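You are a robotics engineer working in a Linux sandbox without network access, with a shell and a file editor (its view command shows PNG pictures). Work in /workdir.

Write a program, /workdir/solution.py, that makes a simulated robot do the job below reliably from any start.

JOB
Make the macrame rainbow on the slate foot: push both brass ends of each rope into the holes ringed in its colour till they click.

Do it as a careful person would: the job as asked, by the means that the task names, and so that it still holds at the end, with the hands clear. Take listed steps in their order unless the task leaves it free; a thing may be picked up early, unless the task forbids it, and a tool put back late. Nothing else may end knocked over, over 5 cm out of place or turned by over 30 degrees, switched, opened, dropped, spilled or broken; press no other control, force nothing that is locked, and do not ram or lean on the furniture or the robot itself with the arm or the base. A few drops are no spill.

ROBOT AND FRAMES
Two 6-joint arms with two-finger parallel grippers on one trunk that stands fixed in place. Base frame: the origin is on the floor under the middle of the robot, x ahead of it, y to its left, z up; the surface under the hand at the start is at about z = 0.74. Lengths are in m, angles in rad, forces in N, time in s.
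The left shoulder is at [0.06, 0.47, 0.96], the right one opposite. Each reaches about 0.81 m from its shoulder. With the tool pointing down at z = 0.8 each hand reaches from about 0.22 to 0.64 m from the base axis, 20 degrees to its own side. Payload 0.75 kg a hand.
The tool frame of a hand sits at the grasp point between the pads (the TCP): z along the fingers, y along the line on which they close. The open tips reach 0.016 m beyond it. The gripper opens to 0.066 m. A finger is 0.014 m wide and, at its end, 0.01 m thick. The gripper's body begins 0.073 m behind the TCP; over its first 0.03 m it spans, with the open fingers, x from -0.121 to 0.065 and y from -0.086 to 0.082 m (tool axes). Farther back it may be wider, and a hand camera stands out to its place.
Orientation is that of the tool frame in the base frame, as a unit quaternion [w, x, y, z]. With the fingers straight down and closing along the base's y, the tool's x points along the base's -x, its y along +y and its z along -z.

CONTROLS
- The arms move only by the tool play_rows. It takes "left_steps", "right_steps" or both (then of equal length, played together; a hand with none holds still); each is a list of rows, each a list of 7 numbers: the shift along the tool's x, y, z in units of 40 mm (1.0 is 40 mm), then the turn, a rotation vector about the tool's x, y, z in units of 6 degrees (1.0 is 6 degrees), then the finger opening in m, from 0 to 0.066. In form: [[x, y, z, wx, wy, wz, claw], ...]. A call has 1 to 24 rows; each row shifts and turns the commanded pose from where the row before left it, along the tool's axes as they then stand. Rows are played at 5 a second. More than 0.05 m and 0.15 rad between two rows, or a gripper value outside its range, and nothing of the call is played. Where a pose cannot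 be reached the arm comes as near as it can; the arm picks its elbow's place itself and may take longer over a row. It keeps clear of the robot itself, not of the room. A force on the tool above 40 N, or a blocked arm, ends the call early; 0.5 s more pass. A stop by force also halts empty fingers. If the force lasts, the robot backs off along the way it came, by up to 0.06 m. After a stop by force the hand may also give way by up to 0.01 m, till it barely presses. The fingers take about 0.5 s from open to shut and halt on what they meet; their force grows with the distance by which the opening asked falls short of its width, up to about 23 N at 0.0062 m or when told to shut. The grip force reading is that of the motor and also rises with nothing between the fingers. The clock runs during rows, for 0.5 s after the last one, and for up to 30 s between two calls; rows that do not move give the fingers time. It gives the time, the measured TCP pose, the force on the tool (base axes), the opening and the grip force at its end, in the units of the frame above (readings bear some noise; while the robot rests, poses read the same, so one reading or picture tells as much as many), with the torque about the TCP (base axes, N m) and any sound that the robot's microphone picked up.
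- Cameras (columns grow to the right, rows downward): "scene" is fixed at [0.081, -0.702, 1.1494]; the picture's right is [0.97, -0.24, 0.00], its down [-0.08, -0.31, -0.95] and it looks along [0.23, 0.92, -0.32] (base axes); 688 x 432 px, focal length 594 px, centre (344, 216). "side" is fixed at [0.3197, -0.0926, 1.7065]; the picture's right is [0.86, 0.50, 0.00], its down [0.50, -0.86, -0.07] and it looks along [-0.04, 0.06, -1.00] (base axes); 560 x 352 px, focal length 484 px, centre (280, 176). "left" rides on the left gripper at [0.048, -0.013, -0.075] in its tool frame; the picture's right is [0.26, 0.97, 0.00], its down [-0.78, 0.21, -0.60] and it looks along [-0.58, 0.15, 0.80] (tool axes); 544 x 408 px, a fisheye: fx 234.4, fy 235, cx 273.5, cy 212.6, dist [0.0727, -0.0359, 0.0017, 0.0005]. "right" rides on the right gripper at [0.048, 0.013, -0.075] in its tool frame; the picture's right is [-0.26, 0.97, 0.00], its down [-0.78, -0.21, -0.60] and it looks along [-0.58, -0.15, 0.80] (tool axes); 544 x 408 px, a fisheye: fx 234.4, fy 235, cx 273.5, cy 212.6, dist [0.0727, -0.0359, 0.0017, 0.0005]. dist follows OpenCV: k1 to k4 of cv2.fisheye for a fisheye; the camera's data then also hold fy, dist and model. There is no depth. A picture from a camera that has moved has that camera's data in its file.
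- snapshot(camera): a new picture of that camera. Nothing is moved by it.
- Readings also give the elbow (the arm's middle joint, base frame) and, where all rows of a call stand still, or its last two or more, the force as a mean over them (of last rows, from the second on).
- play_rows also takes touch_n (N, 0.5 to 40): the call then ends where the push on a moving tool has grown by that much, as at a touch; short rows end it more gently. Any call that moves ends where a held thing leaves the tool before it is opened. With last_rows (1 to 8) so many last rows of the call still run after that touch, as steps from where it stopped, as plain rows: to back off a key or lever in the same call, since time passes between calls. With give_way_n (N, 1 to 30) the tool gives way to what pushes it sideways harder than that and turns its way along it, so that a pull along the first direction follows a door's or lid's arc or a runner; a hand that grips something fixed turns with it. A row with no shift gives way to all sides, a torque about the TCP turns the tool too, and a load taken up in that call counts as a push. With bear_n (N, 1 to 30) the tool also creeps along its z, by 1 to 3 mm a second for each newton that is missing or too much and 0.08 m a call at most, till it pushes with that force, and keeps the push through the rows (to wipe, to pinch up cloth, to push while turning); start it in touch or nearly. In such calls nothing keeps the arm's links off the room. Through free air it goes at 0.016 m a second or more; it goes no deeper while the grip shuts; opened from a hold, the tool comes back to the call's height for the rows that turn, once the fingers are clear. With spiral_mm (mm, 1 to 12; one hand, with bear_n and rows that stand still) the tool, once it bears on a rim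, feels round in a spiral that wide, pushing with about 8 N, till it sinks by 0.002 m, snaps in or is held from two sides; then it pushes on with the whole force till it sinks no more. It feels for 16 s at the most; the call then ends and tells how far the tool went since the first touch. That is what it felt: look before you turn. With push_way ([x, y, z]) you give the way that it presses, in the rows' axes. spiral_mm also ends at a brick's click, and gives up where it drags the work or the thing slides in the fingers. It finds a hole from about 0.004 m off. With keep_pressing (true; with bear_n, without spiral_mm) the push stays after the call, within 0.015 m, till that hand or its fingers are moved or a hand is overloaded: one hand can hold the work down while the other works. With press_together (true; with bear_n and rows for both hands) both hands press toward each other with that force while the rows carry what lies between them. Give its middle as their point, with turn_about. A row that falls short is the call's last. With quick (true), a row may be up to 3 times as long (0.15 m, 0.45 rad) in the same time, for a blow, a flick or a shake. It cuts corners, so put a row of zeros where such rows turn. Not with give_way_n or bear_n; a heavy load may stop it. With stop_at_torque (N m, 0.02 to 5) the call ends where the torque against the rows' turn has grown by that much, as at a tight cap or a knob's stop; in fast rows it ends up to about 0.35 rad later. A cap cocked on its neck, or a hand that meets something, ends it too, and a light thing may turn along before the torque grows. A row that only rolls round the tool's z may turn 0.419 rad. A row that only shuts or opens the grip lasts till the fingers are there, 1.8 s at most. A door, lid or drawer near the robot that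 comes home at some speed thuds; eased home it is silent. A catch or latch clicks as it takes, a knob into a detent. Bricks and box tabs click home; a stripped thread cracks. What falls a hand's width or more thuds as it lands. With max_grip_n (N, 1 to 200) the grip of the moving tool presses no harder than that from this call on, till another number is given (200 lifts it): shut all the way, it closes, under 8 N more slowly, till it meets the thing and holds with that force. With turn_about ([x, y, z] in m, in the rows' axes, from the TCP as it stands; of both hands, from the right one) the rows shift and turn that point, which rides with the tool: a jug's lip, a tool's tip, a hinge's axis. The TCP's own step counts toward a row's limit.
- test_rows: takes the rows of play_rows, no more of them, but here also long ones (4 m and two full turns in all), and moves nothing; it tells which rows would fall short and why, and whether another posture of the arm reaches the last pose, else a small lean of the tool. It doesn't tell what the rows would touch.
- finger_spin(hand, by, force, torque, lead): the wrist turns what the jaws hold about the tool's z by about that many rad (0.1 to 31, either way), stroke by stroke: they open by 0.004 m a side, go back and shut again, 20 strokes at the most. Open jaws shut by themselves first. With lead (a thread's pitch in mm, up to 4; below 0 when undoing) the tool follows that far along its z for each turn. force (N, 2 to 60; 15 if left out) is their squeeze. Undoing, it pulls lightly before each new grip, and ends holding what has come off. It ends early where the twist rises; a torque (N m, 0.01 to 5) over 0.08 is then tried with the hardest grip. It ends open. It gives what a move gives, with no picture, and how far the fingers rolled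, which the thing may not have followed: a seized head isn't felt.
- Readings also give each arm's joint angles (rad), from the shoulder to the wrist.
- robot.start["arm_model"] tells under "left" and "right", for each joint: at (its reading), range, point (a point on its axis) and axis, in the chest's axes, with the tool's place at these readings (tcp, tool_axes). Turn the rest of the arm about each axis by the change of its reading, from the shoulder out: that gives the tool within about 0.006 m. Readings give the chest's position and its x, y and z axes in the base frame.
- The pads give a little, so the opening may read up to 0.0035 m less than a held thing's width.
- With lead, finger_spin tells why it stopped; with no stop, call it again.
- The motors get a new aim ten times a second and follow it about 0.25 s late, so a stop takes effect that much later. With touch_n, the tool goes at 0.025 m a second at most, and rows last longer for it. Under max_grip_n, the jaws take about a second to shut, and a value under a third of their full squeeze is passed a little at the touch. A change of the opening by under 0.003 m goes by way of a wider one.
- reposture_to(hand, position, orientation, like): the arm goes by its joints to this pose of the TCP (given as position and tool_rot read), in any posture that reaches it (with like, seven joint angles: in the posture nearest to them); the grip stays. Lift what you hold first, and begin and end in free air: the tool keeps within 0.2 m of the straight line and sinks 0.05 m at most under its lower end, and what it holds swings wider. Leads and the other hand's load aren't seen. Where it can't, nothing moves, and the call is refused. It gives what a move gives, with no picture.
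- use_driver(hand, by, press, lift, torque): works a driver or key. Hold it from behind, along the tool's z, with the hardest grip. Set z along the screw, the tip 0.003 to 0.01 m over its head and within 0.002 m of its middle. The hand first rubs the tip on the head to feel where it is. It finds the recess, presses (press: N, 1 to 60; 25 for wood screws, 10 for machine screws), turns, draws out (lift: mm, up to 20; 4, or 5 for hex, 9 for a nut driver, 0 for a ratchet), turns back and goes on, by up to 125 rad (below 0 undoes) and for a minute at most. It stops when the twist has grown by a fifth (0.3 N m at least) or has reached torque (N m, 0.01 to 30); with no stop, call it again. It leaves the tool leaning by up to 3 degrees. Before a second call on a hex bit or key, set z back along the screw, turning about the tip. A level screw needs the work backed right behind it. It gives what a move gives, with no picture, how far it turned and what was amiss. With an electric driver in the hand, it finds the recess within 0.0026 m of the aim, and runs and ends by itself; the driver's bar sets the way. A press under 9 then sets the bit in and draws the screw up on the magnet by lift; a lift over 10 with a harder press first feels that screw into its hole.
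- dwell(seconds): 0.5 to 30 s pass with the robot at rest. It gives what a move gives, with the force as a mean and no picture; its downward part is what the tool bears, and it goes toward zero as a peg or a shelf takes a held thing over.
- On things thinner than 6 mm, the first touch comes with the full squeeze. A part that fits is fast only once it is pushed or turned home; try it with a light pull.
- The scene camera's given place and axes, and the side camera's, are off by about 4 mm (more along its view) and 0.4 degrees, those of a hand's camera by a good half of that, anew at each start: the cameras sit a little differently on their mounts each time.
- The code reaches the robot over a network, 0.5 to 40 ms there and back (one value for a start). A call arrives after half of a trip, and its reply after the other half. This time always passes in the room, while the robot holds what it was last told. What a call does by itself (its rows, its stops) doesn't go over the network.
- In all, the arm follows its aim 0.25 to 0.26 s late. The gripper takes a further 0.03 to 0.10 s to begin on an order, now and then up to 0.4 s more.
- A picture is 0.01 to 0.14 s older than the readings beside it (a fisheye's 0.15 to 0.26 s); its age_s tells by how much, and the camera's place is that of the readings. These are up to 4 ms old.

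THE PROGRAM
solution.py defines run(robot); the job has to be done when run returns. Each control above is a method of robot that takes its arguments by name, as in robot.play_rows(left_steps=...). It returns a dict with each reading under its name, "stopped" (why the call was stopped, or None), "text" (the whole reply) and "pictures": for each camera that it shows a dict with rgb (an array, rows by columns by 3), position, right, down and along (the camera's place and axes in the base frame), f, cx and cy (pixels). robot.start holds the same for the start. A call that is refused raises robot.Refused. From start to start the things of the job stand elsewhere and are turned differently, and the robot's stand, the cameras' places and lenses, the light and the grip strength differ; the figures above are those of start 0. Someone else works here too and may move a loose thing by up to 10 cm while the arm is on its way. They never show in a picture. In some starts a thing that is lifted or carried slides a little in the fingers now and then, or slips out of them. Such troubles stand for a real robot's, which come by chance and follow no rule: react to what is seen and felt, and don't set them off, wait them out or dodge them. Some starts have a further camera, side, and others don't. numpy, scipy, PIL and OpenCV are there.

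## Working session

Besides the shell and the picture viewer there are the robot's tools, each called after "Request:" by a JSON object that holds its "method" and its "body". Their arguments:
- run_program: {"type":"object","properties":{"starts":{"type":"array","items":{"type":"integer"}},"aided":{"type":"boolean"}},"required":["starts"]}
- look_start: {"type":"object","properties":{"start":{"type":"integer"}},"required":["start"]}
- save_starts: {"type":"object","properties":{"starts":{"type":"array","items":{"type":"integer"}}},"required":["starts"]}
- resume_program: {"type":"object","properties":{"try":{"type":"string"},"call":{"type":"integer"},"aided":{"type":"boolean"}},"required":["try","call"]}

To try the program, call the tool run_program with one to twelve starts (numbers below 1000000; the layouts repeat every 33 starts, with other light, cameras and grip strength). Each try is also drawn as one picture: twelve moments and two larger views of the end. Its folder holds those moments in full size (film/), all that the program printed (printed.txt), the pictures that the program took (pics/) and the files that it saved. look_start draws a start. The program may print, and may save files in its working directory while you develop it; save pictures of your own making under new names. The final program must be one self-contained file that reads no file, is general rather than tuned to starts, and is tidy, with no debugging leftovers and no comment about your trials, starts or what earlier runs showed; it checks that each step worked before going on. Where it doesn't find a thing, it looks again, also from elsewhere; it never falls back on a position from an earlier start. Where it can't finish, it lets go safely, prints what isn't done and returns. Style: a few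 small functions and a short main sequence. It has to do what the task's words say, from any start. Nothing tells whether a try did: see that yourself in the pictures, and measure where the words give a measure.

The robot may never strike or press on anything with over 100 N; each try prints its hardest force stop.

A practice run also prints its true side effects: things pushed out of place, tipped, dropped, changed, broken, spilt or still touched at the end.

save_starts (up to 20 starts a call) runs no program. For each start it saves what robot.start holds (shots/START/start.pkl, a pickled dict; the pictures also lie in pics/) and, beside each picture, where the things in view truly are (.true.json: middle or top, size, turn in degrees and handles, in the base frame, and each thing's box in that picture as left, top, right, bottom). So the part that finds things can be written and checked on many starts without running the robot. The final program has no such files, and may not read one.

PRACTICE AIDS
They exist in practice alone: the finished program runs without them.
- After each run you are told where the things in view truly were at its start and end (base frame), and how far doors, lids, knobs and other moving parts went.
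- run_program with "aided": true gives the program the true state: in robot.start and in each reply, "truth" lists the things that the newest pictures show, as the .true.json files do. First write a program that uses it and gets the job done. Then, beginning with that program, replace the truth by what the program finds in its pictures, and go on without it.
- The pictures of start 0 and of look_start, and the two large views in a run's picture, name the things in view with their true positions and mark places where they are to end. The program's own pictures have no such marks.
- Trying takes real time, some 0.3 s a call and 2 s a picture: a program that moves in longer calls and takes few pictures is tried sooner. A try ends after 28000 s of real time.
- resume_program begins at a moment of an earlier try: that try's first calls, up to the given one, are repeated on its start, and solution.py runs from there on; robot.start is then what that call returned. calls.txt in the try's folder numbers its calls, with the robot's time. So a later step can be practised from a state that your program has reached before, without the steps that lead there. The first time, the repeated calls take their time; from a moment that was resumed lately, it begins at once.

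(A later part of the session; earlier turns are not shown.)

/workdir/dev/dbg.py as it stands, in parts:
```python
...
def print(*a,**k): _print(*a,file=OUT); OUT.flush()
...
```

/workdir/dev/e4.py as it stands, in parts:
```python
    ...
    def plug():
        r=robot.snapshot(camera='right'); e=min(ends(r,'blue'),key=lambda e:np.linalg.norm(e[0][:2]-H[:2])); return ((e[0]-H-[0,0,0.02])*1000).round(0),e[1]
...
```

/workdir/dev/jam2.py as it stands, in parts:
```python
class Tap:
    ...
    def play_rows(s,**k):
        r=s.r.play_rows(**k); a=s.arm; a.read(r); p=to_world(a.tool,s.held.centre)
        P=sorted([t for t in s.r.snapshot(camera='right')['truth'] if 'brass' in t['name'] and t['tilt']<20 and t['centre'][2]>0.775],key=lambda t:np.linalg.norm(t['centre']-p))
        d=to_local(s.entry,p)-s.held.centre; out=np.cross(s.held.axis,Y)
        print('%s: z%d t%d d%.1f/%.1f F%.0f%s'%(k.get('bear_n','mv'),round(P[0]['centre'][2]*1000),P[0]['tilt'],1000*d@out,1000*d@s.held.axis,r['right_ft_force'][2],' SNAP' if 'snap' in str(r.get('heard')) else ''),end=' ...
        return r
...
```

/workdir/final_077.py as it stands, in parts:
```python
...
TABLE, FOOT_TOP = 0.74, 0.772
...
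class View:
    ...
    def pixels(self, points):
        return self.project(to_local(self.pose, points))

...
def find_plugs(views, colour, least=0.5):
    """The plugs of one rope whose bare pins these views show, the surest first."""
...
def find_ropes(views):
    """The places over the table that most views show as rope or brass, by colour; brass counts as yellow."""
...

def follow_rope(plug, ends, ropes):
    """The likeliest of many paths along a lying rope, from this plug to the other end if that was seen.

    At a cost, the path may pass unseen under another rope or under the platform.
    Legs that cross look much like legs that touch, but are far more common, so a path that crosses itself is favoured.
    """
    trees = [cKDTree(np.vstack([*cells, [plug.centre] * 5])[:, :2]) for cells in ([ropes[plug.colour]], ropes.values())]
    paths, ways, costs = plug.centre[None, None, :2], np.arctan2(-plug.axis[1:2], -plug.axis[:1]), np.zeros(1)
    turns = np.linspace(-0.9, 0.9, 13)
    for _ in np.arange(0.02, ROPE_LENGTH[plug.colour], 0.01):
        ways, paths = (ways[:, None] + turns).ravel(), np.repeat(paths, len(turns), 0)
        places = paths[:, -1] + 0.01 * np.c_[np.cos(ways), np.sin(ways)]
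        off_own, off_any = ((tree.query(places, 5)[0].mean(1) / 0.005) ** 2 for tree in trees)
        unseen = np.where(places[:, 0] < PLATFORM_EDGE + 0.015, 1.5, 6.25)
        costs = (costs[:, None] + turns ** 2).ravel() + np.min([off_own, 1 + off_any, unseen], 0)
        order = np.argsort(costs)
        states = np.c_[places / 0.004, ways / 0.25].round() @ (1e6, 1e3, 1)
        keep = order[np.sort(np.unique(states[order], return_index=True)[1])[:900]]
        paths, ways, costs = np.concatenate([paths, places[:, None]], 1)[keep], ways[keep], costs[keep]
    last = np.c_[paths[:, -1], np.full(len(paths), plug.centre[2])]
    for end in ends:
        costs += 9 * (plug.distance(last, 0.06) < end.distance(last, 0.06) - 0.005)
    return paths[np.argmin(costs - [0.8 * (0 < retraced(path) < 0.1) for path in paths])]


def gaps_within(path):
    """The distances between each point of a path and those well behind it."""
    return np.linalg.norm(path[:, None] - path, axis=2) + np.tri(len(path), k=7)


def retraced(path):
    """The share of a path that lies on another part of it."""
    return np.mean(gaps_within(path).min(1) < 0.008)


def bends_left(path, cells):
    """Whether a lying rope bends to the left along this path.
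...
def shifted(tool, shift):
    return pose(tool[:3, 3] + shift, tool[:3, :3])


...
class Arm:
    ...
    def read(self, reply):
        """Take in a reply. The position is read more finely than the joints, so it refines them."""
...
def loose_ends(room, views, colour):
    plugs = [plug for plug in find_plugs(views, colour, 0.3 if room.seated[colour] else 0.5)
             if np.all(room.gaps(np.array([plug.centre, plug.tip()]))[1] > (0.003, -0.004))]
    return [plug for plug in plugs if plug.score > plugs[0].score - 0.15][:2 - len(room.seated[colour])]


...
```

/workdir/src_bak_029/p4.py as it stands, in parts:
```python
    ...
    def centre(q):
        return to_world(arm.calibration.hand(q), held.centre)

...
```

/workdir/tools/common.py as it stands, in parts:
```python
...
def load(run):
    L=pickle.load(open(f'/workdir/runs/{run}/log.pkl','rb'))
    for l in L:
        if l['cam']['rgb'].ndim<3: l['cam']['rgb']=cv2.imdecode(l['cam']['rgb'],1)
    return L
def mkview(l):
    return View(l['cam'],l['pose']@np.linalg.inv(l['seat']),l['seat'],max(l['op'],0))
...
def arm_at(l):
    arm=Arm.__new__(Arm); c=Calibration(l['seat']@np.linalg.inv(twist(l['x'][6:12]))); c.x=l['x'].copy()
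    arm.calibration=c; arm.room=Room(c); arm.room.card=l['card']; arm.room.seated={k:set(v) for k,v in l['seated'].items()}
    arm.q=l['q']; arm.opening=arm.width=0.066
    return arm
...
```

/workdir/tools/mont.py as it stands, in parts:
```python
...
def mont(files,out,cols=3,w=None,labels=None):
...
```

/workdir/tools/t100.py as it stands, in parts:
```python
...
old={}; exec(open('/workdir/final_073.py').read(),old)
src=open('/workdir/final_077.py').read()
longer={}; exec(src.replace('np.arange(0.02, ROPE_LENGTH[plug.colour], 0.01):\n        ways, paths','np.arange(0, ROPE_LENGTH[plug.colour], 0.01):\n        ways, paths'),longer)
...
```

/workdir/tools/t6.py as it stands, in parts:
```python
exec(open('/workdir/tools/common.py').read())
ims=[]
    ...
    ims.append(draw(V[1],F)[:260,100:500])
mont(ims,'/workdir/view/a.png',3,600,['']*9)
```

Request:
{"method": "run_program", "body": {"starts": [894,3303,3336,3369,3402,3435,3468,3501], "aided": true}}

```text
start 894: the program crashed; ended at 30 s after 35 calls; force stops 0; side effects: none; picture: runs/080_start894/film.png
truly, at the start (base frame, m): blue rope middle [0.361, -0.104, 0.747]; blue rope brass end middle [0.373, -0.042, 0.748], turned -31.0 degrees; blue rope brass end middle [0.408, -0.061, 0.748], turned 152.0 degrees; yellow rope middle [0.273, -0.009, 0.747]; yellow rope brass end middle [0.284, 0.078, 0.748], turned -107.0 degrees; yellow rope brass end middle [0.321, 0.06, 0.748], turned -135.0 degrees; red rope middle [0.249, -0.322, 0.753]; red rope brass end middle [0.338, -0.266, 0.749], turned -9.0 degrees; red rope brass end middle [0.335, -0.325, 0.749], turned 26.0 degrees; rainbow picture card middle [0.431, 0.202, 0.803], turned -104.0 degrees; slate rainbow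 foot middle [0.504, -0.08, 0.756], turned -95.0 degrees; white cord middle [0.616, -0.238, 0.741]; maroon cord middle [0.616, 0.048, 0.741]; red tea towel middle [0.491, -0.704, 0.756]
truly, at the end (base frame, m): blue rope middle [0.361, -0.104, 0.747]; blue rope brass end middle [0.373, -0.042, 0.748], turned -31.0 degrees; blue rope brass end middle [0.408, -0.061, 0.748], turned 152.0 degrees; yellow rope middle [0.273, -0.009, 0.747]; yellow rope brass end middle [0.284, 0.078, 0.748], turned -107.0 degrees; yellow rope brass end middle [0.321, 0.06, 0.748], turned -135.0 degrees; red rope middle [0.249, -0.322, 0.753]; red rope brass end middle [0.338, -0.266, 0.749], turned -9.0 degrees; red rope brass end middle [0.335, -0.325, 0.749], turned 26.0 degrees; slate rainbow foot middle [0.504, -0.08, 0.756], turned -95.0 degrees; white cord middle [0.616, -0.238, 0.741]; rainbow picture card middle [0.431, 0.202, 0.803], turned -104.0 degrees
side 1 ends 2 retraced 0.05555555555555555 [ 0.3321 -0.2747  0.7489]
SEATED {'red': set(), 'yellow': set(), 'blue': set()}
Traceback (most recent call last):
  File "solution.py", line 1848, in run
    _dbg_run(robot); raise RuntimeError('probe only: stops after the side decision')
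                     ^^^^^^^^^^^^^^^^^^^^^^^^^^^^^^^^^^^^^^^^^^^^^^^^^^^^^^^^^^^^^^^
RuntimeError: probe only: stops after the side decision

start 3303: the program crashed; ended at 30 s after 35 calls; force stops 0; side effects: none; picture: runs/080_start3303/film.png
truly, at the start (base frame, m): blue rope middle [0.361, -0.104, 0.747]; blue rope brass end middle [0.373, -0.042, 0.748], turned -31.0 degrees; blue rope brass end middle [0.408, -0.061, 0.748], turned 152.0 degrees; yellow rope middle [0.273, -0.009, 0.747]; yellow rope brass end middle [0.284, 0.078, 0.748], turned -107.0 degrees; yellow rope brass end middle [0.321, 0.06, 0.748], turned -135.0 degrees; red rope middle [0.249, -0.322, 0.753]; red rope brass end middle [0.338, -0.266, 0.749], turned -9.0 degrees; red rope brass end middle [0.335, -0.325, 0.749], turned 26.0 degrees; rainbow picture card middle [0.431, 0.202, 0.803], turned -104.0 degrees; slate rainbow foot middle [0.504, -0.08, 0.756], turned -95.0 degrees; white cord middle [0.616, -0.238, 0.741]; maroon cord middle [0.616, 0.048, 0.741]; red tea towel middle [0.491, -0.704, 0.756]
truly, at the end (base frame, m): blue rope middle [0.361, -0.104, 0.747]; blue rope brass end middle [0.373, -0.042, 0.748], turned -31.0 degrees; blue rope brass end middle [0.408, -0.061, 0.748], turned 152.0 degrees; yellow rope middle [0.273, -0.009, 0.747]; yellow rope brass end middle [0.284, 0.078, 0.748], turned -107.0 degrees; yellow rope brass end middle [0.321, 0.06, 0.748], turned -135.0 degrees; red rope middle [0.249, -0.322, 0.753]; red rope brass end middle [0.338, -0.266, 0.749], turned -9.0 degrees; red rope brass end middle [0.335, -0.325, 0.749], turned 26.0 degrees; slate rainbow foot middle [0.504, -0.08, 0.756], turned -95.0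 degrees; white cord middle [0.616, -0.238, 0.741]; rainbow picture card middle [0.431, 0.202, 0.803], turned -104.0 degrees
side 1 ends 2 retraced 0.027777777777777776 [ 0.3315 -0.2731  0.7504]
SEATED {'red': set(), 'yellow': set(), 'blue': set()}
Traceback (most recent call last):
  File "solution.py", line 1848, in run
    _dbg_run(robot); raise RuntimeError('probe only: stops after the side decision')
                     ^^^^^^^^^^^^^^^^^^^^^^^^^^^^^^^^^^^^^^^^^^^^^^^^^^^^^^^^^^^^^^^
RuntimeError: probe only: stops after the side decision

start 3336: the program crashed; ended at 30 s after 35 calls; force stops 0; side effects: none; picture: runs/080_start3336/film.png
truly, at the start (base frame, m): blue rope middle [0.361, -0.104, 0.747]; blue rope brass end middle [0.373, -0.042, 0.748], turned -31.0 degrees; blue rope brass end middle [0.408, -0.061, 0.748], turned 152.0 degrees; yellow rope middle [0.273, -0.009, 0.747]; yellow rope brass end middle [0.284, 0.078, 0.748], turned -107.0 degrees; yellow rope brass end middle [0.321, 0.06, 0.748], turned -135.0 degrees; red rope middle [0.249, -0.322, 0.753]; red rope brass end middle [0.338, -0.266, 0.749], turned -9.0 degrees; red rope brass end middle [0.335, -0.325, 0.749], turned 26.0 degrees; rainbow picture card middle [0.431, 0.202, 0.803], turned -104.0 degrees; white cord middle [0.616, -0.238, 0.741]; slate rainbow foot middle [0.504, -0.08, 0.756], turned -95.0 degrees
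truly, at the end (base frame, m): blue rope middle [0.361, -0.104, 0.747]; blue rope brass end middle [0.373, -0.042, 0.748], turned -31.0 degrees; blue rope brass end middle [0.408, -0.061, 0.748], turned 152.0 degrees; yellow rope middle [0.273, -0.009, 0.747]; yellow rope brass end middle [0.284, 0.078, 0.748], turned -107.0 degrees; yellow rope brass end middle [0.321, 0.06, 0.748], turned -135.0 degrees; red rope middle [0.249, -0.322, 0.753]; red rope brass end middle [0.338, -0.266, 0.749], turned -9.0 degrees; red rope brass end middle [0.335, -0.325, 0.749], turned 26.0 degrees; slate rainbow foot middle [0.504, -0.08, 0.756], turned -95.0 degrees; white cord middle [0.616, -0.238, 0.741]; rainbow picture card middle [0.431, 0.202, 0.803], turned -104.0 degrees
side 1 ends 2 retraced 0.027777777777777776 [ 0.3312 -0.2726  0.7501]
SEATED {'red': set(), 'yellow': set(), 'blue': set()}
Traceback (most recent call last):
  File "solution.py", line 1848, in run
    _dbg_run(robot); raise RuntimeError('probe only: stops after the side decision')
                     ^^^^^^^^^^^^^^^^^^^^^^^^^^^^^^^^^^^^^^^^^^^^^^^^^^^^^^^^^^^^^^^
RuntimeError: probe only: stops after the side decision

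start 3369: the program crashed; ended at 30 s after 35 calls; force stops 0; side effects: none; picture: runs/080_start3369/film.png
truly, at the start (base frame, m): blue rope middle [0.361, -0.104, 0.747]; blue rope brass end middle [0.373, -0.042, 0.748], turned -31.0 degrees; blue rope brass end middle [0.408, -0.061, 0.748], turned 152.0 degrees; yellow rope middle [0.273, -0.009, 0.747]; yellow rope brass end middle [0.284, 0.078, 0.748], turned -107.0 degrees; yellow rope brass end middle [0.321, 0.06, 0.748], turned -135.0 degrees; red rope middle [0.249, -0.322, 0.753]; red rope brass end middle [0.338, -0.266, 0.749], turned -9.0 degrees; red rope brass end middle [0.335, -0.325, 0.749], turned 26.0 degrees; slate rainbow foot middle [0.504, -0.08, 0.756], turned -95.0 degrees; rainbow picture card middle [0.431, 0.202, 0.803], turned -104.0 degrees; maroon cord middle [0.616, 0.048, 0.741]; white cord middle [0.616, -0.238, 0.741]
truly, at the end (base frame, m): blue rope middle [0.361, -0.104, 0.747]; blue rope brass end middle [0.373, -0.042, 0.748], turned -31.0 degrees; blue rope brass end middle [0.408, -0.061, 0.748], turned 152.0 degrees; yellow rope middle [0.273, -0.009, 0.747]; yellow rope brass end middle [0.284, 0.078, 0.748], turned -107.0 degrees; yellow rope brass end middle [0.321, 0.06, 0.748], turned -135.0 degrees; red rope middle [0.249, -0.322, 0.753]; red rope brass end middle [0.338, -0.266, 0.749], turned -9.0 degrees; red rope brass end middle [0.335, -0.325, 0.749], turned 26.0 degrees; slate rainbow foot middle [0.504, -0.08, 0.756], turned -95.0 degrees; white cord middle [0.616, -0.238, 0.741]; rainbow picture card middle [0.431, 0.202, 0.803], turned -104.0 degrees
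side 1 ends 2 retraced 0.05555555555555555 [ 0.3314 -0.2739  0.7515]
SEATED {'red': set(), 'yellow': set(), 'blue': set()}
Traceback (most recent call last):
  File "solution.py", line 1848, in run
    _dbg_run(robot); raise RuntimeError('probe only: stops after the side decision')
                     ^^^^^^^^^^^^^^^^^^^^^^^^^^^^^^^^^^^^^^^^^^^^^^^^^^^^^^^^^^^^^^^
RuntimeError: probe only: stops after the side decision

start 3402: the program crashed; ended at 29 s after 35 calls; force stops 0; side effects: none; picture: runs/080_start3402/film.png
truly, at the start (base frame, m): blue rope middle [0.361, -0.104, 0.747]; blue rope brass end middle [0.373, -0.042, 0.748], turned -31.0 degrees; blue rope brass end middle [0.408, -0.061, 0.748], turned 152.0 degrees; yellow rope middle [0.273, -0.009, 0.747]; yellow rope brass end middle [0.283, 0.078, 0.748], turned -106.0 degrees; yellow rope brass end middle [0.321, 0.06, 0.748], turned -135.0 degrees; red rope middle [0.249, -0.322, 0.753]; red rope brass end middle [0.338, -0.266, 0.749], turned -9.0 degrees; red rope brass end middle [0.335, -0.325, 0.749], turned 26.0 degrees; rainbow picture card middle [0.431, 0.202, 0.803], turned -104.0 degrees; slate rainbow foot middle [0.504, -0.08, 0.756], turned -95.0 degrees; maroon cord middle [0.616, 0.048, 0.741]; white cord middle [0.616, -0.238, 0.741]
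truly, at the end (base frame, m): blue rope middle [0.361, -0.104, 0.747]; blue rope brass end middle [0.373, -0.042, 0.748], turned -31.0 degrees; blue rope brass end middle [0.408, -0.061, 0.748], turned 152.0 degrees; yellow rope middle [0.273, -0.009, 0.747]; yellow rope brass end middle [0.283, 0.078, 0.748], turned -106.0 degrees; yellow rope brass end middle [0.321, 0.06, 0.748], turned -135.0 degrees; red rope middle [0.249, -0.322, 0.753]; red rope brass end middle [0.338, -0.266, 0.749], turned -9.0 degrees; red rope brass end middle [0.335, -0.325, 0.749], turned 26.0 degrees; slate rainbow foot middle [0.504, -0.08, 0.756], turned -95.0 degrees; white cord middle [0.616, -0.238, 0.741]; rainbow picture card middle [0.431, 0.202, 0.803], turned -104.0 degrees
side 1 ends 2 retraced 0.05555555555555555 [ 0.3325 -0.2733  0.751 ]
SEATED {'red': set(), 'yellow': set(), 'blue': set()}
Traceback (most recent call last):
  File "solution.py", line 1848, in run
    _dbg_run(robot); raise RuntimeError('probe only: stops after the side decision')
                     ^^^^^^^^^^^^^^^^^^^^^^^^^^^^^^^^^^^^^^^^^^^^^^^^^^^^^^^^^^^^^^^
RuntimeError: probe only: stops after the side decision

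start 3435: the program crashed; ended at 83 s after 70 calls; force stops 0; side effects: none; picture: runs/080_start3435/film.png
truly, at the start (base frame, m): blue rope middle [0.361, -0.104, 0.747]; blue rope brass end middle [0.373, -0.042, 0.748], turned -31.0 degrees; blue rope brass end middle [0.408, -0.061, 0.748], turned 152.0 degrees; yellow rope middle [0.273, -0.009, 0.747]; yellow rope brass end middle [0.283, 0.078, 0.748], turned -106.0 degrees; yellow rope brass end middle [0.321, 0.06, 0.748], turned -135.0 degrees; red rope middle [0.249, -0.322, 0.753]; red rope brass end middle [0.338, -0.266, 0.749], turned -9.0 degrees; red rope brass end middle [0.335, -0.325, 0.749], turned 26.0 degrees; rainbow picture card middle [0.431, 0.202, 0.803], turned -104.0 degrees; slate rainbow foot middle [0.504, -0.08, 0.756], turned -95.0 degrees; white cord middle [0.616, -0.238, 0.741]; maroon cord middle [0.616, 0.048, 0.741]
truly, at the end (base frame, m): blue rope middle [0.361, -0.104, 0.747]; blue rope brass end middle [0.373, -0.042, 0.748], turned -31.0 degrees; blue rope brass end middle [0.408, -0.061, 0.748], turned 152.0 degrees; yellow rope middle [0.273, -0.009, 0.747]; yellow rope brass end middle [0.283, 0.078, 0.748], turned -106.0 degrees; yellow rope brass end middle [0.321, 0.06, 0.748], turned -135.0 degrees; red rope middle [0.386, -0.401, 0.753]; red rope brass end middle [0.468, -0.337, 0.749], turned -12.0 degrees; red rope brass end middle [0.471, -0.395, 0.749], turned 33.0 degrees; white cord middle [0.616, -0.238, 0.741]; slate rainbow foot middle [0.504, -0.08, 0.756], turned -95.0 degrees; red tea towel middle [0.492, -0.704, 0.756]; blue napkin middle [0.282, -0.717, 0.754]; rainbow picture card middle [0.431, 0.202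, 0.803], turned -104.0 degrees
side -1 ends 1 retraced 0.027777777777777776 [ 0.4645 -0.3986  0.7515]
SEATED {'red': set(), 'yellow': set(), 'blue': set()}
Traceback (most recent call last):
  File "solution.py", line 1848, in run
    _dbg_run(robot); raise RuntimeError('probe only: stops after the side decision')
                     ^^^^^^^^^^^^^^^^^^^^^^^^^^^^^^^^^^^^^^^^^^^^^^^^^^^^^^^^^^^^^^^
RuntimeError: probe only: stops after the side decision

start 3468: the program crashed; ended at 29 s after 35 calls; force stops 0; side effects: none; picture: runs/080_start3468/film.png
truly, at the start (base frame, m): blue rope middle [0.361, -0.104, 0.747]; blue rope brass end middle [0.373, -0.042, 0.748], turned -31.0 degrees; blue rope brass end middle [0.408, -0.061, 0.748], turned 152.0 degrees; yellow rope middle [0.273, -0.009, 0.747]; yellow rope brass end middle [0.284, 0.078, 0.748], turned -107.0 degrees; yellow rope brass end middle [0.321, 0.06, 0.748], turned -135.0 degrees; red rope middle [0.249, -0.322, 0.753]; red rope brass end middle [0.338, -0.266, 0.749], turned -9.0 degrees; red rope brass end middle [0.335, -0.325, 0.749], turned 26.0 degrees; rainbow picture card middle [0.431, 0.202, 0.803], turned -104.0 degrees; slate rainbow foot middle [0.504, -0.08, 0.756], turned -95.0 degrees; maroon cord middle [0.616, 0.048, 0.741]; white cord middle [0.616, -0.238, 0.741]
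truly, at the end (base frame, m): blue rope middle [0.361, -0.104, 0.747]; blue rope brass end middle [0.373, -0.042, 0.748], turned -31.0 degrees; blue rope brass end middle [0.408, -0.061, 0.748], turned 152.0 degrees; yellow rope middle [0.273, -0.009, 0.747]; yellow rope brass end middle [0.284, 0.078, 0.748], turned -107.0 degrees; yellow rope brass end middle [0.321, 0.06, 0.748], turned -135.0 degrees; red rope middle [0.249, -0.322, 0.753]; red rope brass end middle [0.338, -0.266, 0.749], turned -9.0 degrees; red rope brass end middle [0.335, -0.325, 0.749], turned 26.0 degrees; slate rainbow foot middle [0.504, -0.08, 0.756], turned -95.0 degrees; white cord middle [0.616, -0.238, 0.741]; rainbow picture card middle [0.431, 0.202, 0.803], turned -104.0 degrees
side 1 ends 2 retraced 0.027777777777777776 [ 0.332  -0.2734  0.751 ]
SEATED {'red': set(), 'yellow': set(), 'blue': set()}
Traceback (most recent call last):
  File "solution.py", line 1848, in run
    _dbg_run(robot); raise RuntimeError('probe only: stops after the side decision')
                     ^^^^^^^^^^^^^^^^^^^^^^^^^^^^^^^^^^^^^^^^^^^^^^^^^^^^^^^^^^^^^^^
RuntimeError: probe only: stops after the side decision

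start 3501: the program crashed; ended at 30 s after 35 calls; force stops 0; side effects: none; picture: runs/080_start3501/film.png
truly, at the start (base frame, m): blue rope middle [0.361, -0.104, 0.747]; blue rope brass end middle [0.373, -0.042, 0.748], turned -31.0 degrees; blue rope brass end middle [0.408, -0.061, 0.748], turned 152.0 degrees; yellow rope middle [0.273, -0.009, 0.747]; yellow rope brass end middle [0.284, 0.078, 0.748], turned -107.0 degrees; yellow rope brass end middle [0.321, 0.06, 0.748], turned -135.0 degrees; red rope middle [0.249, -0.322, 0.753]; red rope brass end middle [0.338, -0.266, 0.749], turned -9.0 degrees; red rope brass end middle [0.335, -0.325, 0.749], turned 26.0 degrees; rainbow picture card middle [0.431, 0.202, 0.803], turned -104.0 degrees; slate rainbow foot middle [0.504, -0.08, 0.756], turned -95.0 degrees; maroon cord middle [0.616, 0.048, 0.741]; white cord middle [0.616, -0.238, 0.741]
truly, at the end (base frame, m): blue rope middle [0.361, -0.104, 0.747]; blue rope brass end middle [0.373, -0.042, 0.748], turned -31.0 degrees; blue rope brass end middle [0.408, -0.061, 0.748], turned 152.0 degrees; yellow rope middle [0.273, -0.009, 0.747]; yellow rope brass end middle [0.284, 0.078, 0.748], turned -107.0 degrees; yellow rope brass end middle [0.321, 0.06, 0.748], turned -135.0 degrees; red rope middle [0.249, -0.322, 0.753]; red rope brass end middle [0.338, -0.266, 0.749], turned -9.0 degrees; red rope brass end middle [0.335, -0.325, 0.749], turned 26.0 degrees; slate rainbow foot middle [0.504, -0.08, 0.756], turned -95.0 degrees; white cord middle [0.616, -0.238, 0.741]; rainbow picture card middle [0.431, 0.202, 0.803], turned -104.0 degrees
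side 1 ends 2 retraced 0.05555555555555555 [ 0.3314 -0.2731  0.7513]
SEATED {'red': set(), 'yellow': set(), 'blue': set()}
Traceback (most recent call last):
  File "solution.py", line 1848, in run
    _dbg_run(robot); raise RuntimeError('probe only: stops after the side decision')
                     ^^^^^^^^^^^^^^^^^^^^^^^^^^^^^^^^^^^^^^^^^^^^^^^^^^^^^^^^^^^^^^^
RuntimeError: probe only: stops after the side decision
```

```bash
cd /workdir && cp final_077.py solution.py && ls runs | tail -8
```

```text
080_start3303
080_start3336
080_start3369
080_start3402
080_start3435
080_start3468
080_start3501
080_start894
```

```bash
cd /workdir && cat > tools/t102.py <<'E'
exec(open('/workdir/tools/common.py').read())
from multiprocessing import Pool
src=open('/workdir/final_077.py').read(); g={}
exec(src.replace("    return paths[np.argmin(costs - [0.8 * (0 < retraced(path) < 0.1) for path in paths])]","    return paths,costs,ways-np.arctan2(-plug.axis[1],-plug.axis[0])"),g)
run='080_start3435'; L=load(run); case=pickle.load(open(f'/workdir/runs/{run}/case.pkl','rb'))
V=[mkview(L[i]) for i in case['views']]; arm=arm_at(L[-1])
print([(p.centre,round(p.score,2)) for p in find_plugs(V,'red',0.2)])
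def one(n):
    rng=np.random.default_rng(n); views=[]; common=rng.normal(0,0.002,3)*(n>0)
    for v in V:
        v=copy.copy(v); v.pose=shifted(v.pose,common+rng.normal(0,0.001,3)*(n>0)); views.append(v)
    ends=loose_ends(arm.room,views,'red'); ropes=find_ropes(views); cells=ropes['red']
    if not ends: return 'none',[]
    e=min(ends,key=lambda e:e.centre[1]); P,C,W=g['follow_rope'](e,ends,ropes); r=np.array([retraced(p) for p in P]); B=C-0.8*((r>0)&(r<0.1))
    c=e.centre-0.07*e.axis; t=np.arange(0.11,-0.11,-0.001); G=np.r_[c[:2],TABLE+0.009]+t[:,None,None]*X+t[None,:,None]*Y
    f=lambda p:(int((c[1]+0.11-p[1])/0.001),int((c[0]+0.11-p[0])/0.001))
    Wv=views[-2]; im=cv2.remap(Wv.picture['rgb'][...,::-1].copy(),Wv.pixels(G).astype(np.float32),None,1); s='n%d '%len(ends)
    for m,col in ((W>0,(0,255,0)),(W<0,(255,255,255))):
        k=np.argmin(np.where(m,B,99)); s+='%.1f/%.1f '%(C[k],B[k]) if m.any() else '- '
        if m.any():
            for x in P[k]: cv2.circle(im,f(x),1,col,-1)
    return s+('L' if bends_left(P[B.argmin()],cells) else 'R'),[(im,s)]
out=Pool(2).map(one,range(24))
print(' | '.join(s for s,_ in out))
A=sum((i for _,i in out),[]); mont([a[0] for a in A],'/workdir/view/a.png',8,220,[a[1] for a in A])
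E
OMP_NUM_THREADS=1 OPENBLAS_NUM_THREADS=1 timeout 100 python tools/t102.py; grep -v "glide\|settle" runs/080_start3435/trace.txt | cut -c1-220; grep -v "glide\|settle" runs/080_start894/trace.txt | cut -c1-220
```

```text
[(array([ 0.465, -0.399,  0.752]), np.float64(0.81)), (array([ 0.462, -0.346,  0.751]), np.float64(0.51)), (array([ 0.455, -0.344,  0.764]), np.float64(0.28))]
n1 9.6/8.8 9.7/8.9 L | n1 9.0/8.2 9.1/8.3 L | n1 8.8/8.0 9.4/8.6 L | n1 9.2/8.4 9.5/8.7 L | n1 8.9/8.1 9.3/8.5 L | n1 9.2/8.4 9.5/8.7 L | n1 9.0/8.2 9.6/8.8 L | n1 9.0/8.2 9.3/8.5 L | n1 8.9/8.1 9.5/8.7 L | n1 8.9/8.1 9.2/8.4 L | n1 8.9/8.1 9.4/8.6 L | n1 9.0/8.2 9.5/8.7 L | n1 9.8/9.0 10.3/9.5 L | n1 9.5/8.7 9.9/9.1 L | n1 9.1/8.3 9.5/8.7 L | n1 9.4/8.6 10.0/9.2 L | n1 9.4/8.6 9.9/9.1 L | n1 8.9/8.1 9.0/8.2 L | n1 9.1/8.3 9.3/8.5 L | n1 8.9/8.1 9.2/8.4 L | n1 9.8/9.0 9.9/9.1 L | n1 9.0/8.2 9.3/8.5 L | n1 9.0/8.2 9.2/8.4 L | n1 8.7/7.9 9.2/8.4 L
[15 13s v4] survey_foot foot [ 0.504  -0.0844 -0.0931] card [[0.41, 0.21], [0.98, -0.21]] (16.4s)
[35 30s v10] loose_ends red 0.86@[ 328. -327.  752.][ 0.9 -0.  -0.4] 0.83@[ 332. -274.  748.][ 0.7  0.7 -0.1] (3.1s)
[35 30s v10] crosses_on_top True (0.0s)
[35 30s v10] plan_grasp cost 1.31 at [ 332. -274.  748.] (foot [-156. -205.  -24.]) ax [ 0.72  0.7  -0.06] z [ 0.19  0.41 -0.89] op 0.021 y3.5 wrist 1 (0.3s)
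[35 30s v10] plan_drag cost 0.00 at [ 268. -340.  748.] (foot [-214. -277.  -24.]) ax [-0.72 -0.7   0.  ] z [-0.01  0.01 -1.  ] op 0.029 y0.0 wrist 1 shift [140. -80.   8.] n2 (7.7s)
[49 65s v10] drag_clear done (29.1s)
[70 83s v16] loose_ends red 0.81@[ 464. -399.  752.][ 0.9  0.1 -0.4] (1.5s)
[70 83s v16] crosses_on_top True (0.0s)
[70 83s v16] plan_grasp cost 0.10 at [ 464. -399.  752.] (foot [ -13. -318.  -20.]) ax [ 0.92  0.06 -0.38] z [ 0.1   0.22 -0.97] op 0.029 y-0.0 wrist -1 (0.7s)
[70 83s v16] bends_left True (0.0s)
RSS 256
SEATED {'red': set(), 'yellow': set(), 'blue': set()}
[5 5s v1] FOOT MOVED [ 0.5154 -0.0849 -0.136 ] [ 0.5026 -0.0857 -0.0949]
[15 13s v4] survey_foot foot [ 0.5051 -0.0864 -0.0946] card [[0.41, 0.21], [0.98, -0.21]] (15.4s)
[35 30s v10] loose_ends red 0.87@[ 328. -327.  752.][ 0.9 -0.  -0.3] 0.85@[ 332. -275.  749.][ 0.7  0.7 -0.1] (2.7s)
[35 30s v10] crosses_on_top True (0.0s)
[35 30s v10] plan_grasp cost 1.13 at [ 332. -275.  749.] (foot [-156. -205.  -23.]) ax [ 0.72  0.69 -0.07] z [ 0.18  0.4  -0.9 ] op 0.020 y-0.0 wrist 1 (0.7s)
[35 30s v10] bends_left False (0.0s)
RSS 210
SEATED {'red': set(), 'yellow': set(), 'blue': set()}
```

View /workdir/view/a.png

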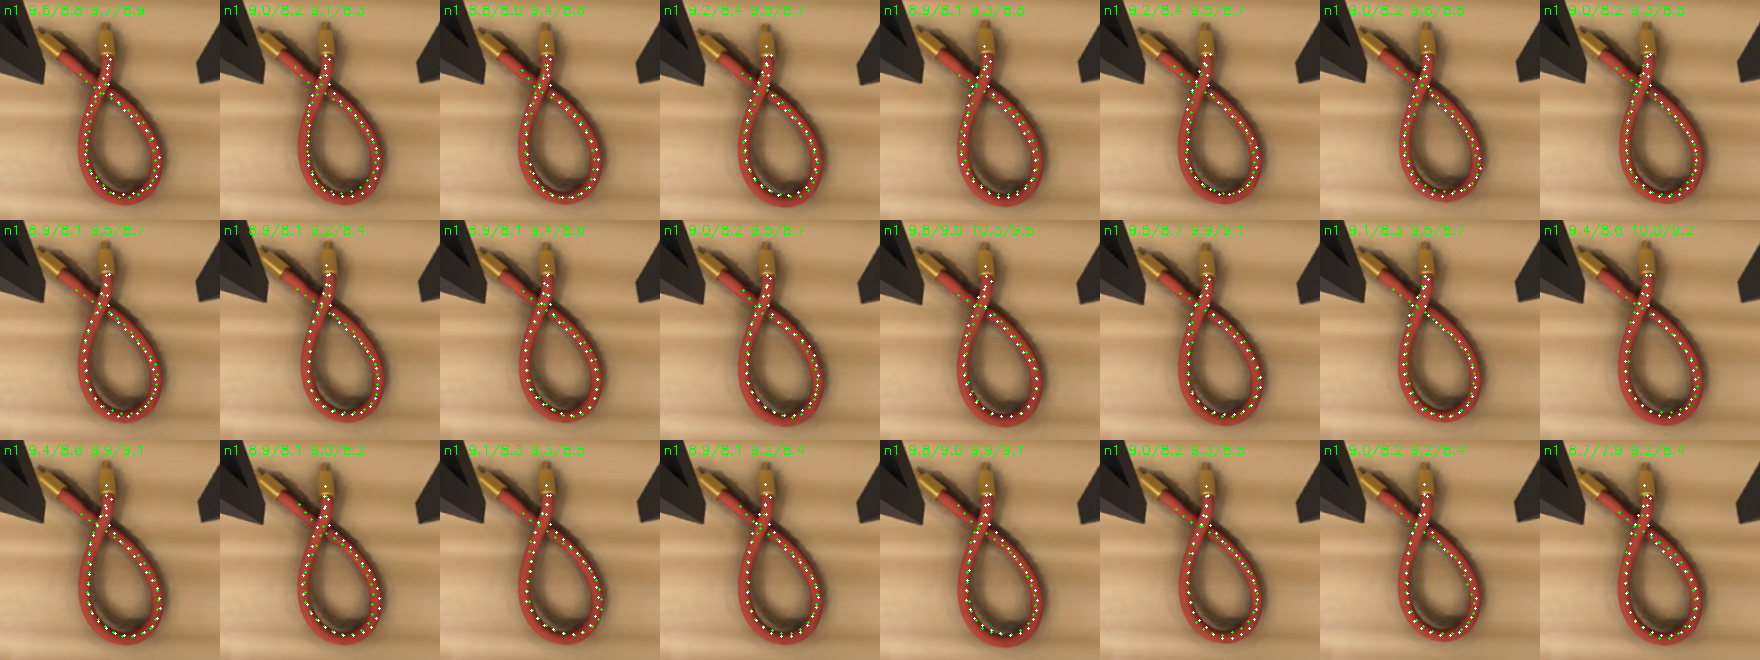

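```bash
cd /workdir && cmp solution.py final_077.py && echo same && wc -l solution.py && grep -n "def follow_rope" -A75 src/p3.py
```

```text
same
1730 solution.py
81:def follow_rope(plug, ends, ropes):
82-    """The likeliest of many paths along a lying rope, from this plug to the other end if that was seen.
83-
84-    At a cost, the path may pass unseen under another rope or under the platform.
85-    Legs that cross look much like legs that touch, but are far more common, so a path that crosses itself is favoured.
86-    """
87-    trees = [cKDTree(np.vstack([*cells, [plug.centre] * 5])[:, :2]) for cells in ([ropes[plug.colour]], ropes.values())]
88-    paths, ways, costs = plug.centre[None, None, :2], np.arctan2(-plug.axis[1:2], -plug.axis[:1]), np.zeros(1)
89-    turns = np.linspace(-0.9, 0.9, 13)
90-    for _ in np.arange(0.02, ROPE_LENGTH[plug.colour], 0.01):
91-        ways, paths = (ways[:, None] + turns).ravel(), np.repeat(paths, len(turns), 0)
92-        places = paths[:, -1] + 0.01 * np.c_[np.cos(ways), np.sin(ways)]
93-        off_own, off_any = ((tree.query(places, 5)[0].mean(1) / 0.005) ** 2 for tree in trees)
94-        unseen = np.where(places[:, 0] < PLATFORM_EDGE + 0.015, 1.5, 6.25)
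95-        costs = (costs[:, None] + turns ** 2).ravel() + np.min([off_own, 1 + off_any, unseen], 0)
96-        order = np.argsort(costs)
97-        states = np.c_[places / 0.004, ways / 0.25].round() @ (1e6, 1e3, 1)
98-        keep = order[np.sort(np.unique(states[order], return_index=True)[1])[:900]]
99-        paths, ways, costs = np.concatenate([paths, places[:, None]], 1)[keep], ways[keep], costs[keep]
100-    last = np.c_[paths[:, -1], np.full(len(paths), plug.centre[2])]
101-    for end in ends:
102-        costs += 9 * (plug.distance(last, 0.06) < end.distance(last, 0.06) - 0.005)
103-    return paths[np.argmin(costs - [0.8 * (0 < retraced(path) < 0.1) for path in paths])]
104-
105-
106-def gaps_within(path):
107-    """The distances between each point of a path and those well behind it."""
108-    return np.linalg.norm(path[:, None] - path, axis=2) + np.tri(len(path), k=7)
109-
110-
111-def retraced(path):
112-    """The share of a path that lies on another part of it."""
113-    return np.mean(gaps_within(path).min(1) < 0.008)
114-
115-
116-def bends_left(path, cells):
117-    """Whether a lying rope bends to the left along this path.
118-
119-    Where its bend is hidden, the path runs on or back on itself; then the side on which the rest lies decides.
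120-    """
121-    steps = np.diff(path, axis=0) @ (1, 1j)
122-    bend = np.angle(steps[1:] / steps[:-1]).sum()
123-    if abs(bend) > 1.2 and retraced(path) < 0.16:
124-        return bend > 0
125-    gaps, nearest = cKDTree(path[:2 * len(path) // 5]).query(cells[:, :2])
126-    leftward = ((cells[:, :2] - path[nearest]) @ (1, 1j) / steps[nearest]).imag
127-    return np.sign(leftward[(gaps > 0.012) & (gaps < 0.12)]).sum() > 0
128-
129-
130-def crosses_on_top(views, colour, path):
131-    """Whether a rope's first leg lies over its second. At a crossing the shading runs along the upper one."""
132-    gaps = gaps_within(path)
133-    legs = list(np.unravel_index(gaps.argmin(), gaps.shape))
134-    ways = np.c_[unit(np.gradient(path, axis=0)[legs]), [0, 0]]
135-    if gaps.min() > 0.007 or abs(np.cross(*ways)[2]) < 0.4:
136-        return False
137-    patch = np.r_[path[legs].mean(0), TABLE + 0.02] + grid(*[np.linspace(-0.007, 0.007, 8)] * 2, [0])
138-    roughness = np.zeros(2)
139-    for view in views[-3:]:  # the closest ones
140-        brightness = channels(view.picture)[0]
141-        ahead, behind = (sample(brightness, view.pixels(patch + step * ways[:, None])) for step in (0.002, -0.002))
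142-        roughness += abs(ahead - behind) @ view.shows(colour, patch)
143-    return roughness[0] < 0.75 * roughness[1]
144-
145-
146-def lower_ends(views, ends, ropes):
147-    """The ends of a lying rope, less one whose leg lies on top where the rope crosses itself."""
148-    return [end for end in ends if not crosses_on_top(views, end.colour, follow_rope(end, ends, ropes))] or ends
149-
150-
151-class Room:
152-    """What the hand has to keep clear of: table, platform, foot, card and the plugs already seated.
153-
154-    `unsure` is the hole, if any, where a plug may have been left short of its click, `regrips` counts the fresh
155-    holds taken there, and `unclicked` holds the holes given up on. `tried` holds the tool poses of the grasps
156-    tried since the last plug went home, and `origin` the grasp by which a loose rope was last lifted.
```

```bash
cd /workdir && cat tools/t102.py; cat tools/ed.py; ls runs | tail -5
```

```text
exec(open('/workdir/tools/common.py').read())
from multiprocessing import Pool
src=open('/workdir/final_077.py').read(); g={}
exec(src.replace("    return paths[np.argmin(costs - [0.8 * (0 < retraced(path) < 0.1) for path in paths])]","    return paths,costs,ways-np.arctan2(-plug.axis[1],-plug.axis[0])"),g)
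run='080_start3435'; L=load(run); case=pickle.load(open(f'/workdir/runs/{run}/case.pkl','rb'))
V=[mkview(L[i]) for i in case['views']]; arm=arm_at(L[-1])
print([(p.centre,round(p.score,2)) for p in find_plugs(V,'red',0.2)])
def one(n):
    rng=np.random.default_rng(n); views=[]; common=rng.normal(0,0.002,3)*(n>0)
    for v in V:
        v=copy.copy(v); v.pose=shifted(v.pose,common+rng.normal(0,0.001,3)*(n>0)); views.append(v)
    ends=loose_ends(arm.room,views,'red'); ropes=find_ropes(views); cells=ropes['red']
    if not ends: return 'none',[]
    e=min(ends,key=lambda e:e.centre[1]); P,C,W=g['follow_rope'](e,ends,ropes); r=np.array([retraced(p) for p in P]); B=C-0.8*((r>0)&(r<0.1))
    c=e.centre-0.07*e.axis; t=np.arange(0.11,-0.11,-0.001); G=np.r_[c[:2],TABLE+0.009]+t[:,None,None]*X+t[None,:,None]*Y
    f=lambda p:(int((c[1]+0.11-p[1])/0.001),int((c[0]+0.11-p[0])/0.001))
    Wv=views[-2]; im=cv2.remap(Wv.picture['rgb'][...,::-1].copy(),Wv.pixels(G).astype(np.float32),None,1); s='n%d '%len(ends)
    for m,col in ((W>0,(0,255,0)),(W<0,(255,255,255))):
        k=np.argmin(np.where(m,B,99)); s+='%.1f/%.1f '%(C[k],B[k]) if m.any() else '- '
        if m.any():
            for x in P[k]: cv2.circle(im,f(x),1,col,-1)
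    return s+('L' if bends_left(P[B.argmin()],cells) else 'R'),[(im,s)]
out=Pool(2).map(one,range(24))
print(' | '.join(s for s,_ in out))
A=sum((i for _,i in out),[]); mont([a[0] for a in A],'/workdir/view/a.png',8,220,[a[1] for a in A])
def edit(f,*pairs):
    s=open('/workdir/'+f).read()
    for a,b in pairs:
        assert s.count(a)==1,(f,a,s.count(a))
        s=s.replace(a,b)
    open('/workdir/'+f,'w').write(s)
def between(f,a,b,new):
    s=open('/workdir/'+f).read(); i=s.index(a); j=s.index(b,i+1) if b else len(s)
    open('/workdir/'+f,'w').write(s[:i]+new+s[j:])
080_start3402
080_start3435
080_start3468
080_start3501
080_start894
```

```bash
cd /workdir && cat > tools/t103.py <<'E'
exec(open('/workdir/tools/common.py').read())
from multiprocessing import Pool
src=open('/workdir/final_077.py').read(); g={}
exec(src.replace("    return paths[np.argmin(costs - [0.8 * (0 < retraced(path) < 0.1) for path in paths])]","    return paths,costs,ways-np.arctan2(-plug.axis[1],-plug.axis[0])"),g)
import glob
def one(a):
    run,n=a
    L=load(run); case=pickle.load(open(f'/workdir/runs/{run}/case.pkl','rb'))
    V=[mkview(L[i]) for i in case['views']]; arm=arm_at(L[-1]); out=[]
    for k in range(n):
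        rng=np.random.default_rng(k); views=[]; common=rng.normal(0,0.002,3)*(k>0)
        for v in V:
            v=copy.copy(v); v.pose=shifted(v.pose,common+rng.normal(0,0.001,3)*(k>0)); views.append(v)
        ends=loose_ends(arm.room,views,'red'); ropes=find_ropes(views); cells=ropes['red']
        for e in ends:
            P,C,W=g['follow_rope'](e,ends,ropes); r=np.array([retraced(p) for p in P]); tail=np.array([gaps_within(p)[:,-1].min() for p in P])
            s='%s k%d n%d y%.3f '%(run,k,len(ends),e.centre[1])
            for B in (C-0.8*((r>0)&(r<0.1)), C-0.8*((r>0)&(r<0.1)&(tail>0.008))):
                m=[np.where(q,B,99).min() for q in (W>0,W<0)]
                s+=' | %s margin %.1f tail %.0f'%('L' if bends_left(P[B.argmin()],cells) else 'R',m[1]-m[0],tail[B.argmin()]*1000)
            out.append(s)
    return out
runs=[p.split('/')[-2] for p in sorted(glob.glob('/workdir/runs/*/case.pkl'))]
print(runs)
for o in Pool(2).map(one,[(r,4) for r in runs if r.startswith('080')]): print('\n'.join(o))
E
time timeout 200 python tools/t103.py
```

```text
['080_start3303', '080_start3336', '080_start3369', '080_start3402', '080_start3435', '080_start3468', '080_start3501', '080_start894']
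080_start3303 k0 n2 y-0.327  | L margin 1.4 tail 27 | L margin 1.4 tail 27
080_start3303 k0 n2 y-0.273  | R margin -0.4 tail 10 | R margin -0.6 tail 10
080_start3303 k1 n2 y-0.325  | L margin 1.6 tail 26 | L margin 1.6 tail 26
080_start3303 k1 n2 y-0.272  | R margin -1.0 tail 14 | R margin -1.0 tail 14
080_start3303 k2 n2 y-0.327  | L margin 1.1 tail 28 | L margin 1.1 tail 28
080_start3303 k2 n2 y-0.274  | R margin -1.0 tail 15 | R margin -1.0 tail 15
080_start3303 k3 n2 y-0.332  | L margin 1.3 tail 26 | L margin 1.3 tail 26
080_start3303 k3 n2 y-0.279  | R margin -0.6 tail 5 | R margin -0.5 tail 11
080_start3336 k0 n2 y-0.326  | L margin 1.3 tail 27 | L margin 1.3 tail 27
080_start3336 k0 n2 y-0.273  | R margin -0.5 tail 7 | R margin -0.9 tail 13
080_start3336 k1 n2 y-0.325  | L margin 1.5 tail 26 | L margin 1.5 tail 26
080_start3336 k1 n2 y-0.271  | R margin -0.3 tail 6 | R margin -0.8 tail 12
080_start3336 k2 n2 y-0.327  | L margin 0.9 tail 23 | L margin 0.9 tail 23
080_start3336 k2 n2 y-0.273  | R margin -0.7 tail 13 | R margin -0.7 tail 13
080_start3336 k3 n2 y-0.331  | L margin 0.8 tail 22 | L margin 0.8 tail 22
080_start3336 k3 n2 y-0.278  | R margin -0.4 tail 9 | R margin -1.0 tail 9
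080_start3369 k0 n2 y-0.327  | L margin 1.0 tail 31 | L margin 1.0 tail 31
080_start3369 k0 n2 y-0.274  | R margin -0.3 tail 4 | R margin -0.4 tail 10
080_start3369 k1 n2 y-0.326  | L margin 0.9 tail 26 | L margin 0.9 tail 26
080_start3369 k1 n2 y-0.272  | R margin -0.5 tail 8 | R margin -0.7 tail 8
080_start3369 k2 n2 y-0.328  | L margin 1.4 tail 22 | L margin 1.4 tail 22
080_start3369 k2 n2 y-0.275  | R margin -0.5 tail 6 | R margin -1.0 tail 15
080_start3369 k3 n2 y-0.332  | L margin 1.4 tail 18 | L margin 1.4 tail 18
080_start3369 k3 n2 y-0.279  | R margin -0.7 tail 7 | R margin -1.0 tail 14
080_start3402 k0 n2 y-0.327  | L margin 1.2 tail 23 | L margin 1.2 tail 23
080_start3402 k0 n2 y-0.273  | R margin -0.6 tail 13 | R margin -0.7 tail 13
080_start3402 k1 n2 y-0.325  | L margin 0.9 tail 28 | L margin 0.9 tail 28
080_start3402 k1 n2 y-0.272  | R margin -0.2 tail 6 | R margin -0.4 tail 9
080_start3402 k2 n2 y-0.327  | L margin 0.9 tail 26 | L margin 0.9 tail 26
080_start3402 k2 n2 y-0.274  | R margin -0.2 tail 6 | R margin -0.7 tail 8
080_start3402 k3 n2 y-0.332  | L margin 0.9 tail 26 | L margin 0.9 tail 26
080_start3402 k3 n2 y-0.279  | R margin -0.2 tail 7 | R margin -0.9 tail 9
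080_start3435 k0 n1 y-0.399  | L margin 0.0 tail 27 | L margin 0.8 tail 27
080_start3435 k1 n1 y-0.397  | L margin 0.1 tail 29 | L margin 0.2 tail 29
080_start3435 k2 n1 y-0.400  | L margin 0.5 tail 22 | L margin 0.9 tail 22
080_start3435 k3 n1 y-0.404  | L margin 0.3 tail 21 | L margin 0.9 tail 21
080_start3468 k0 n2 y-0.327  | L margin 1.4 tail 23 | L margin 1.4 tail 23
080_start3468 k0 n2 y-0.273  | R margin -0.5 tail 11 | R margin -0.7 tail 11
080_start3468 k1 n2 y-0.325  | L margin 1.2 tail 28 | L margin 1.2 tail 28
080_start3468 k1 n2 y-0.272  | R margin -0.8 tail 17 | R margin -0.8 tail 17
080_start3468 k2 n2 y-0.327  | L margin 1.2 tail 37 | L margin 1.2 tail 37
080_start3468 k2 n2 y-0.274  | R margin -1.0 tail 12 | R margin -1.0 tail 12
080_start3468 k3 n2 y-0.332  | L margin 1.1 tail 27 | L margin 1.1 tail 27
080_start3468 k3 n2 y-0.279  | R margin -0.3 tail 7 | R margin -0.3 tail 15
080_start3501 k0 n2 y-0.326  | L margin 1.0 tail 29 | L margin 1.0 tail 29
080_start3501 k0 n2 y-0.273  | R margin -0.5 tail 7 | R margin -0.8 tail 12
080_start3501 k1 n2 y-0.325  | L margin 1.7 tail 26 | L margin 1.7 tail 26
080_start3501 k1 n2 y-0.271  | R margin -0.6 tail 5 | R margin -1.1 tail 14
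080_start3501 k2 n2 y-0.327  | L margin 1.3 tail 17 | L margin 1.3 tail 17
080_start3501 k2 n2 y-0.274  | R margin -1.2 tail 5 | R margin -0.5 tail 9
080_start3501 k3 n2 y-0.331  | L margin 1.1 tail 27 | L margin 1.1 tail 27
080_start3501 k3 n2 y-0.278  | R margin -0.7 tail 10 | R margin -1.2 tail 10
080_start894 k0 n2 y-0.327  | L margin 1.2 tail 24 | L margin 1.2 tail 24
080_start894 k0 n2 y-0.275  | R margin -1.3 tail 8 | R margin -1.3 tail 8
080_start894 k1 n2 y-0.326  | L margin 0.8 tail 28 | L margin 0.8 tail 28
080_start894 k1 n2 y-0.273  | R margin -1.3 tail 13 | R margin -1.3 tail 13
080_start894 k2 n2 y-0.328  | L margin 1.2 tail 29 | L margin 1.2 tail 29
080_start894 k2 n2 y-0.275  | R margin -1.3 tail 15 | R margin -1.3 tail 15
080_start894 k3 n2 y-0.332  | L margin 1.3 tail 23 | L margin 1.3 tail 23
080_start894 k3 n2 y-0.280  | R margin -0.5 tail 4 | R margin -0.5 tail 8
real	0m45.349s
user	1m25.623s
sys	0m0.520s
```

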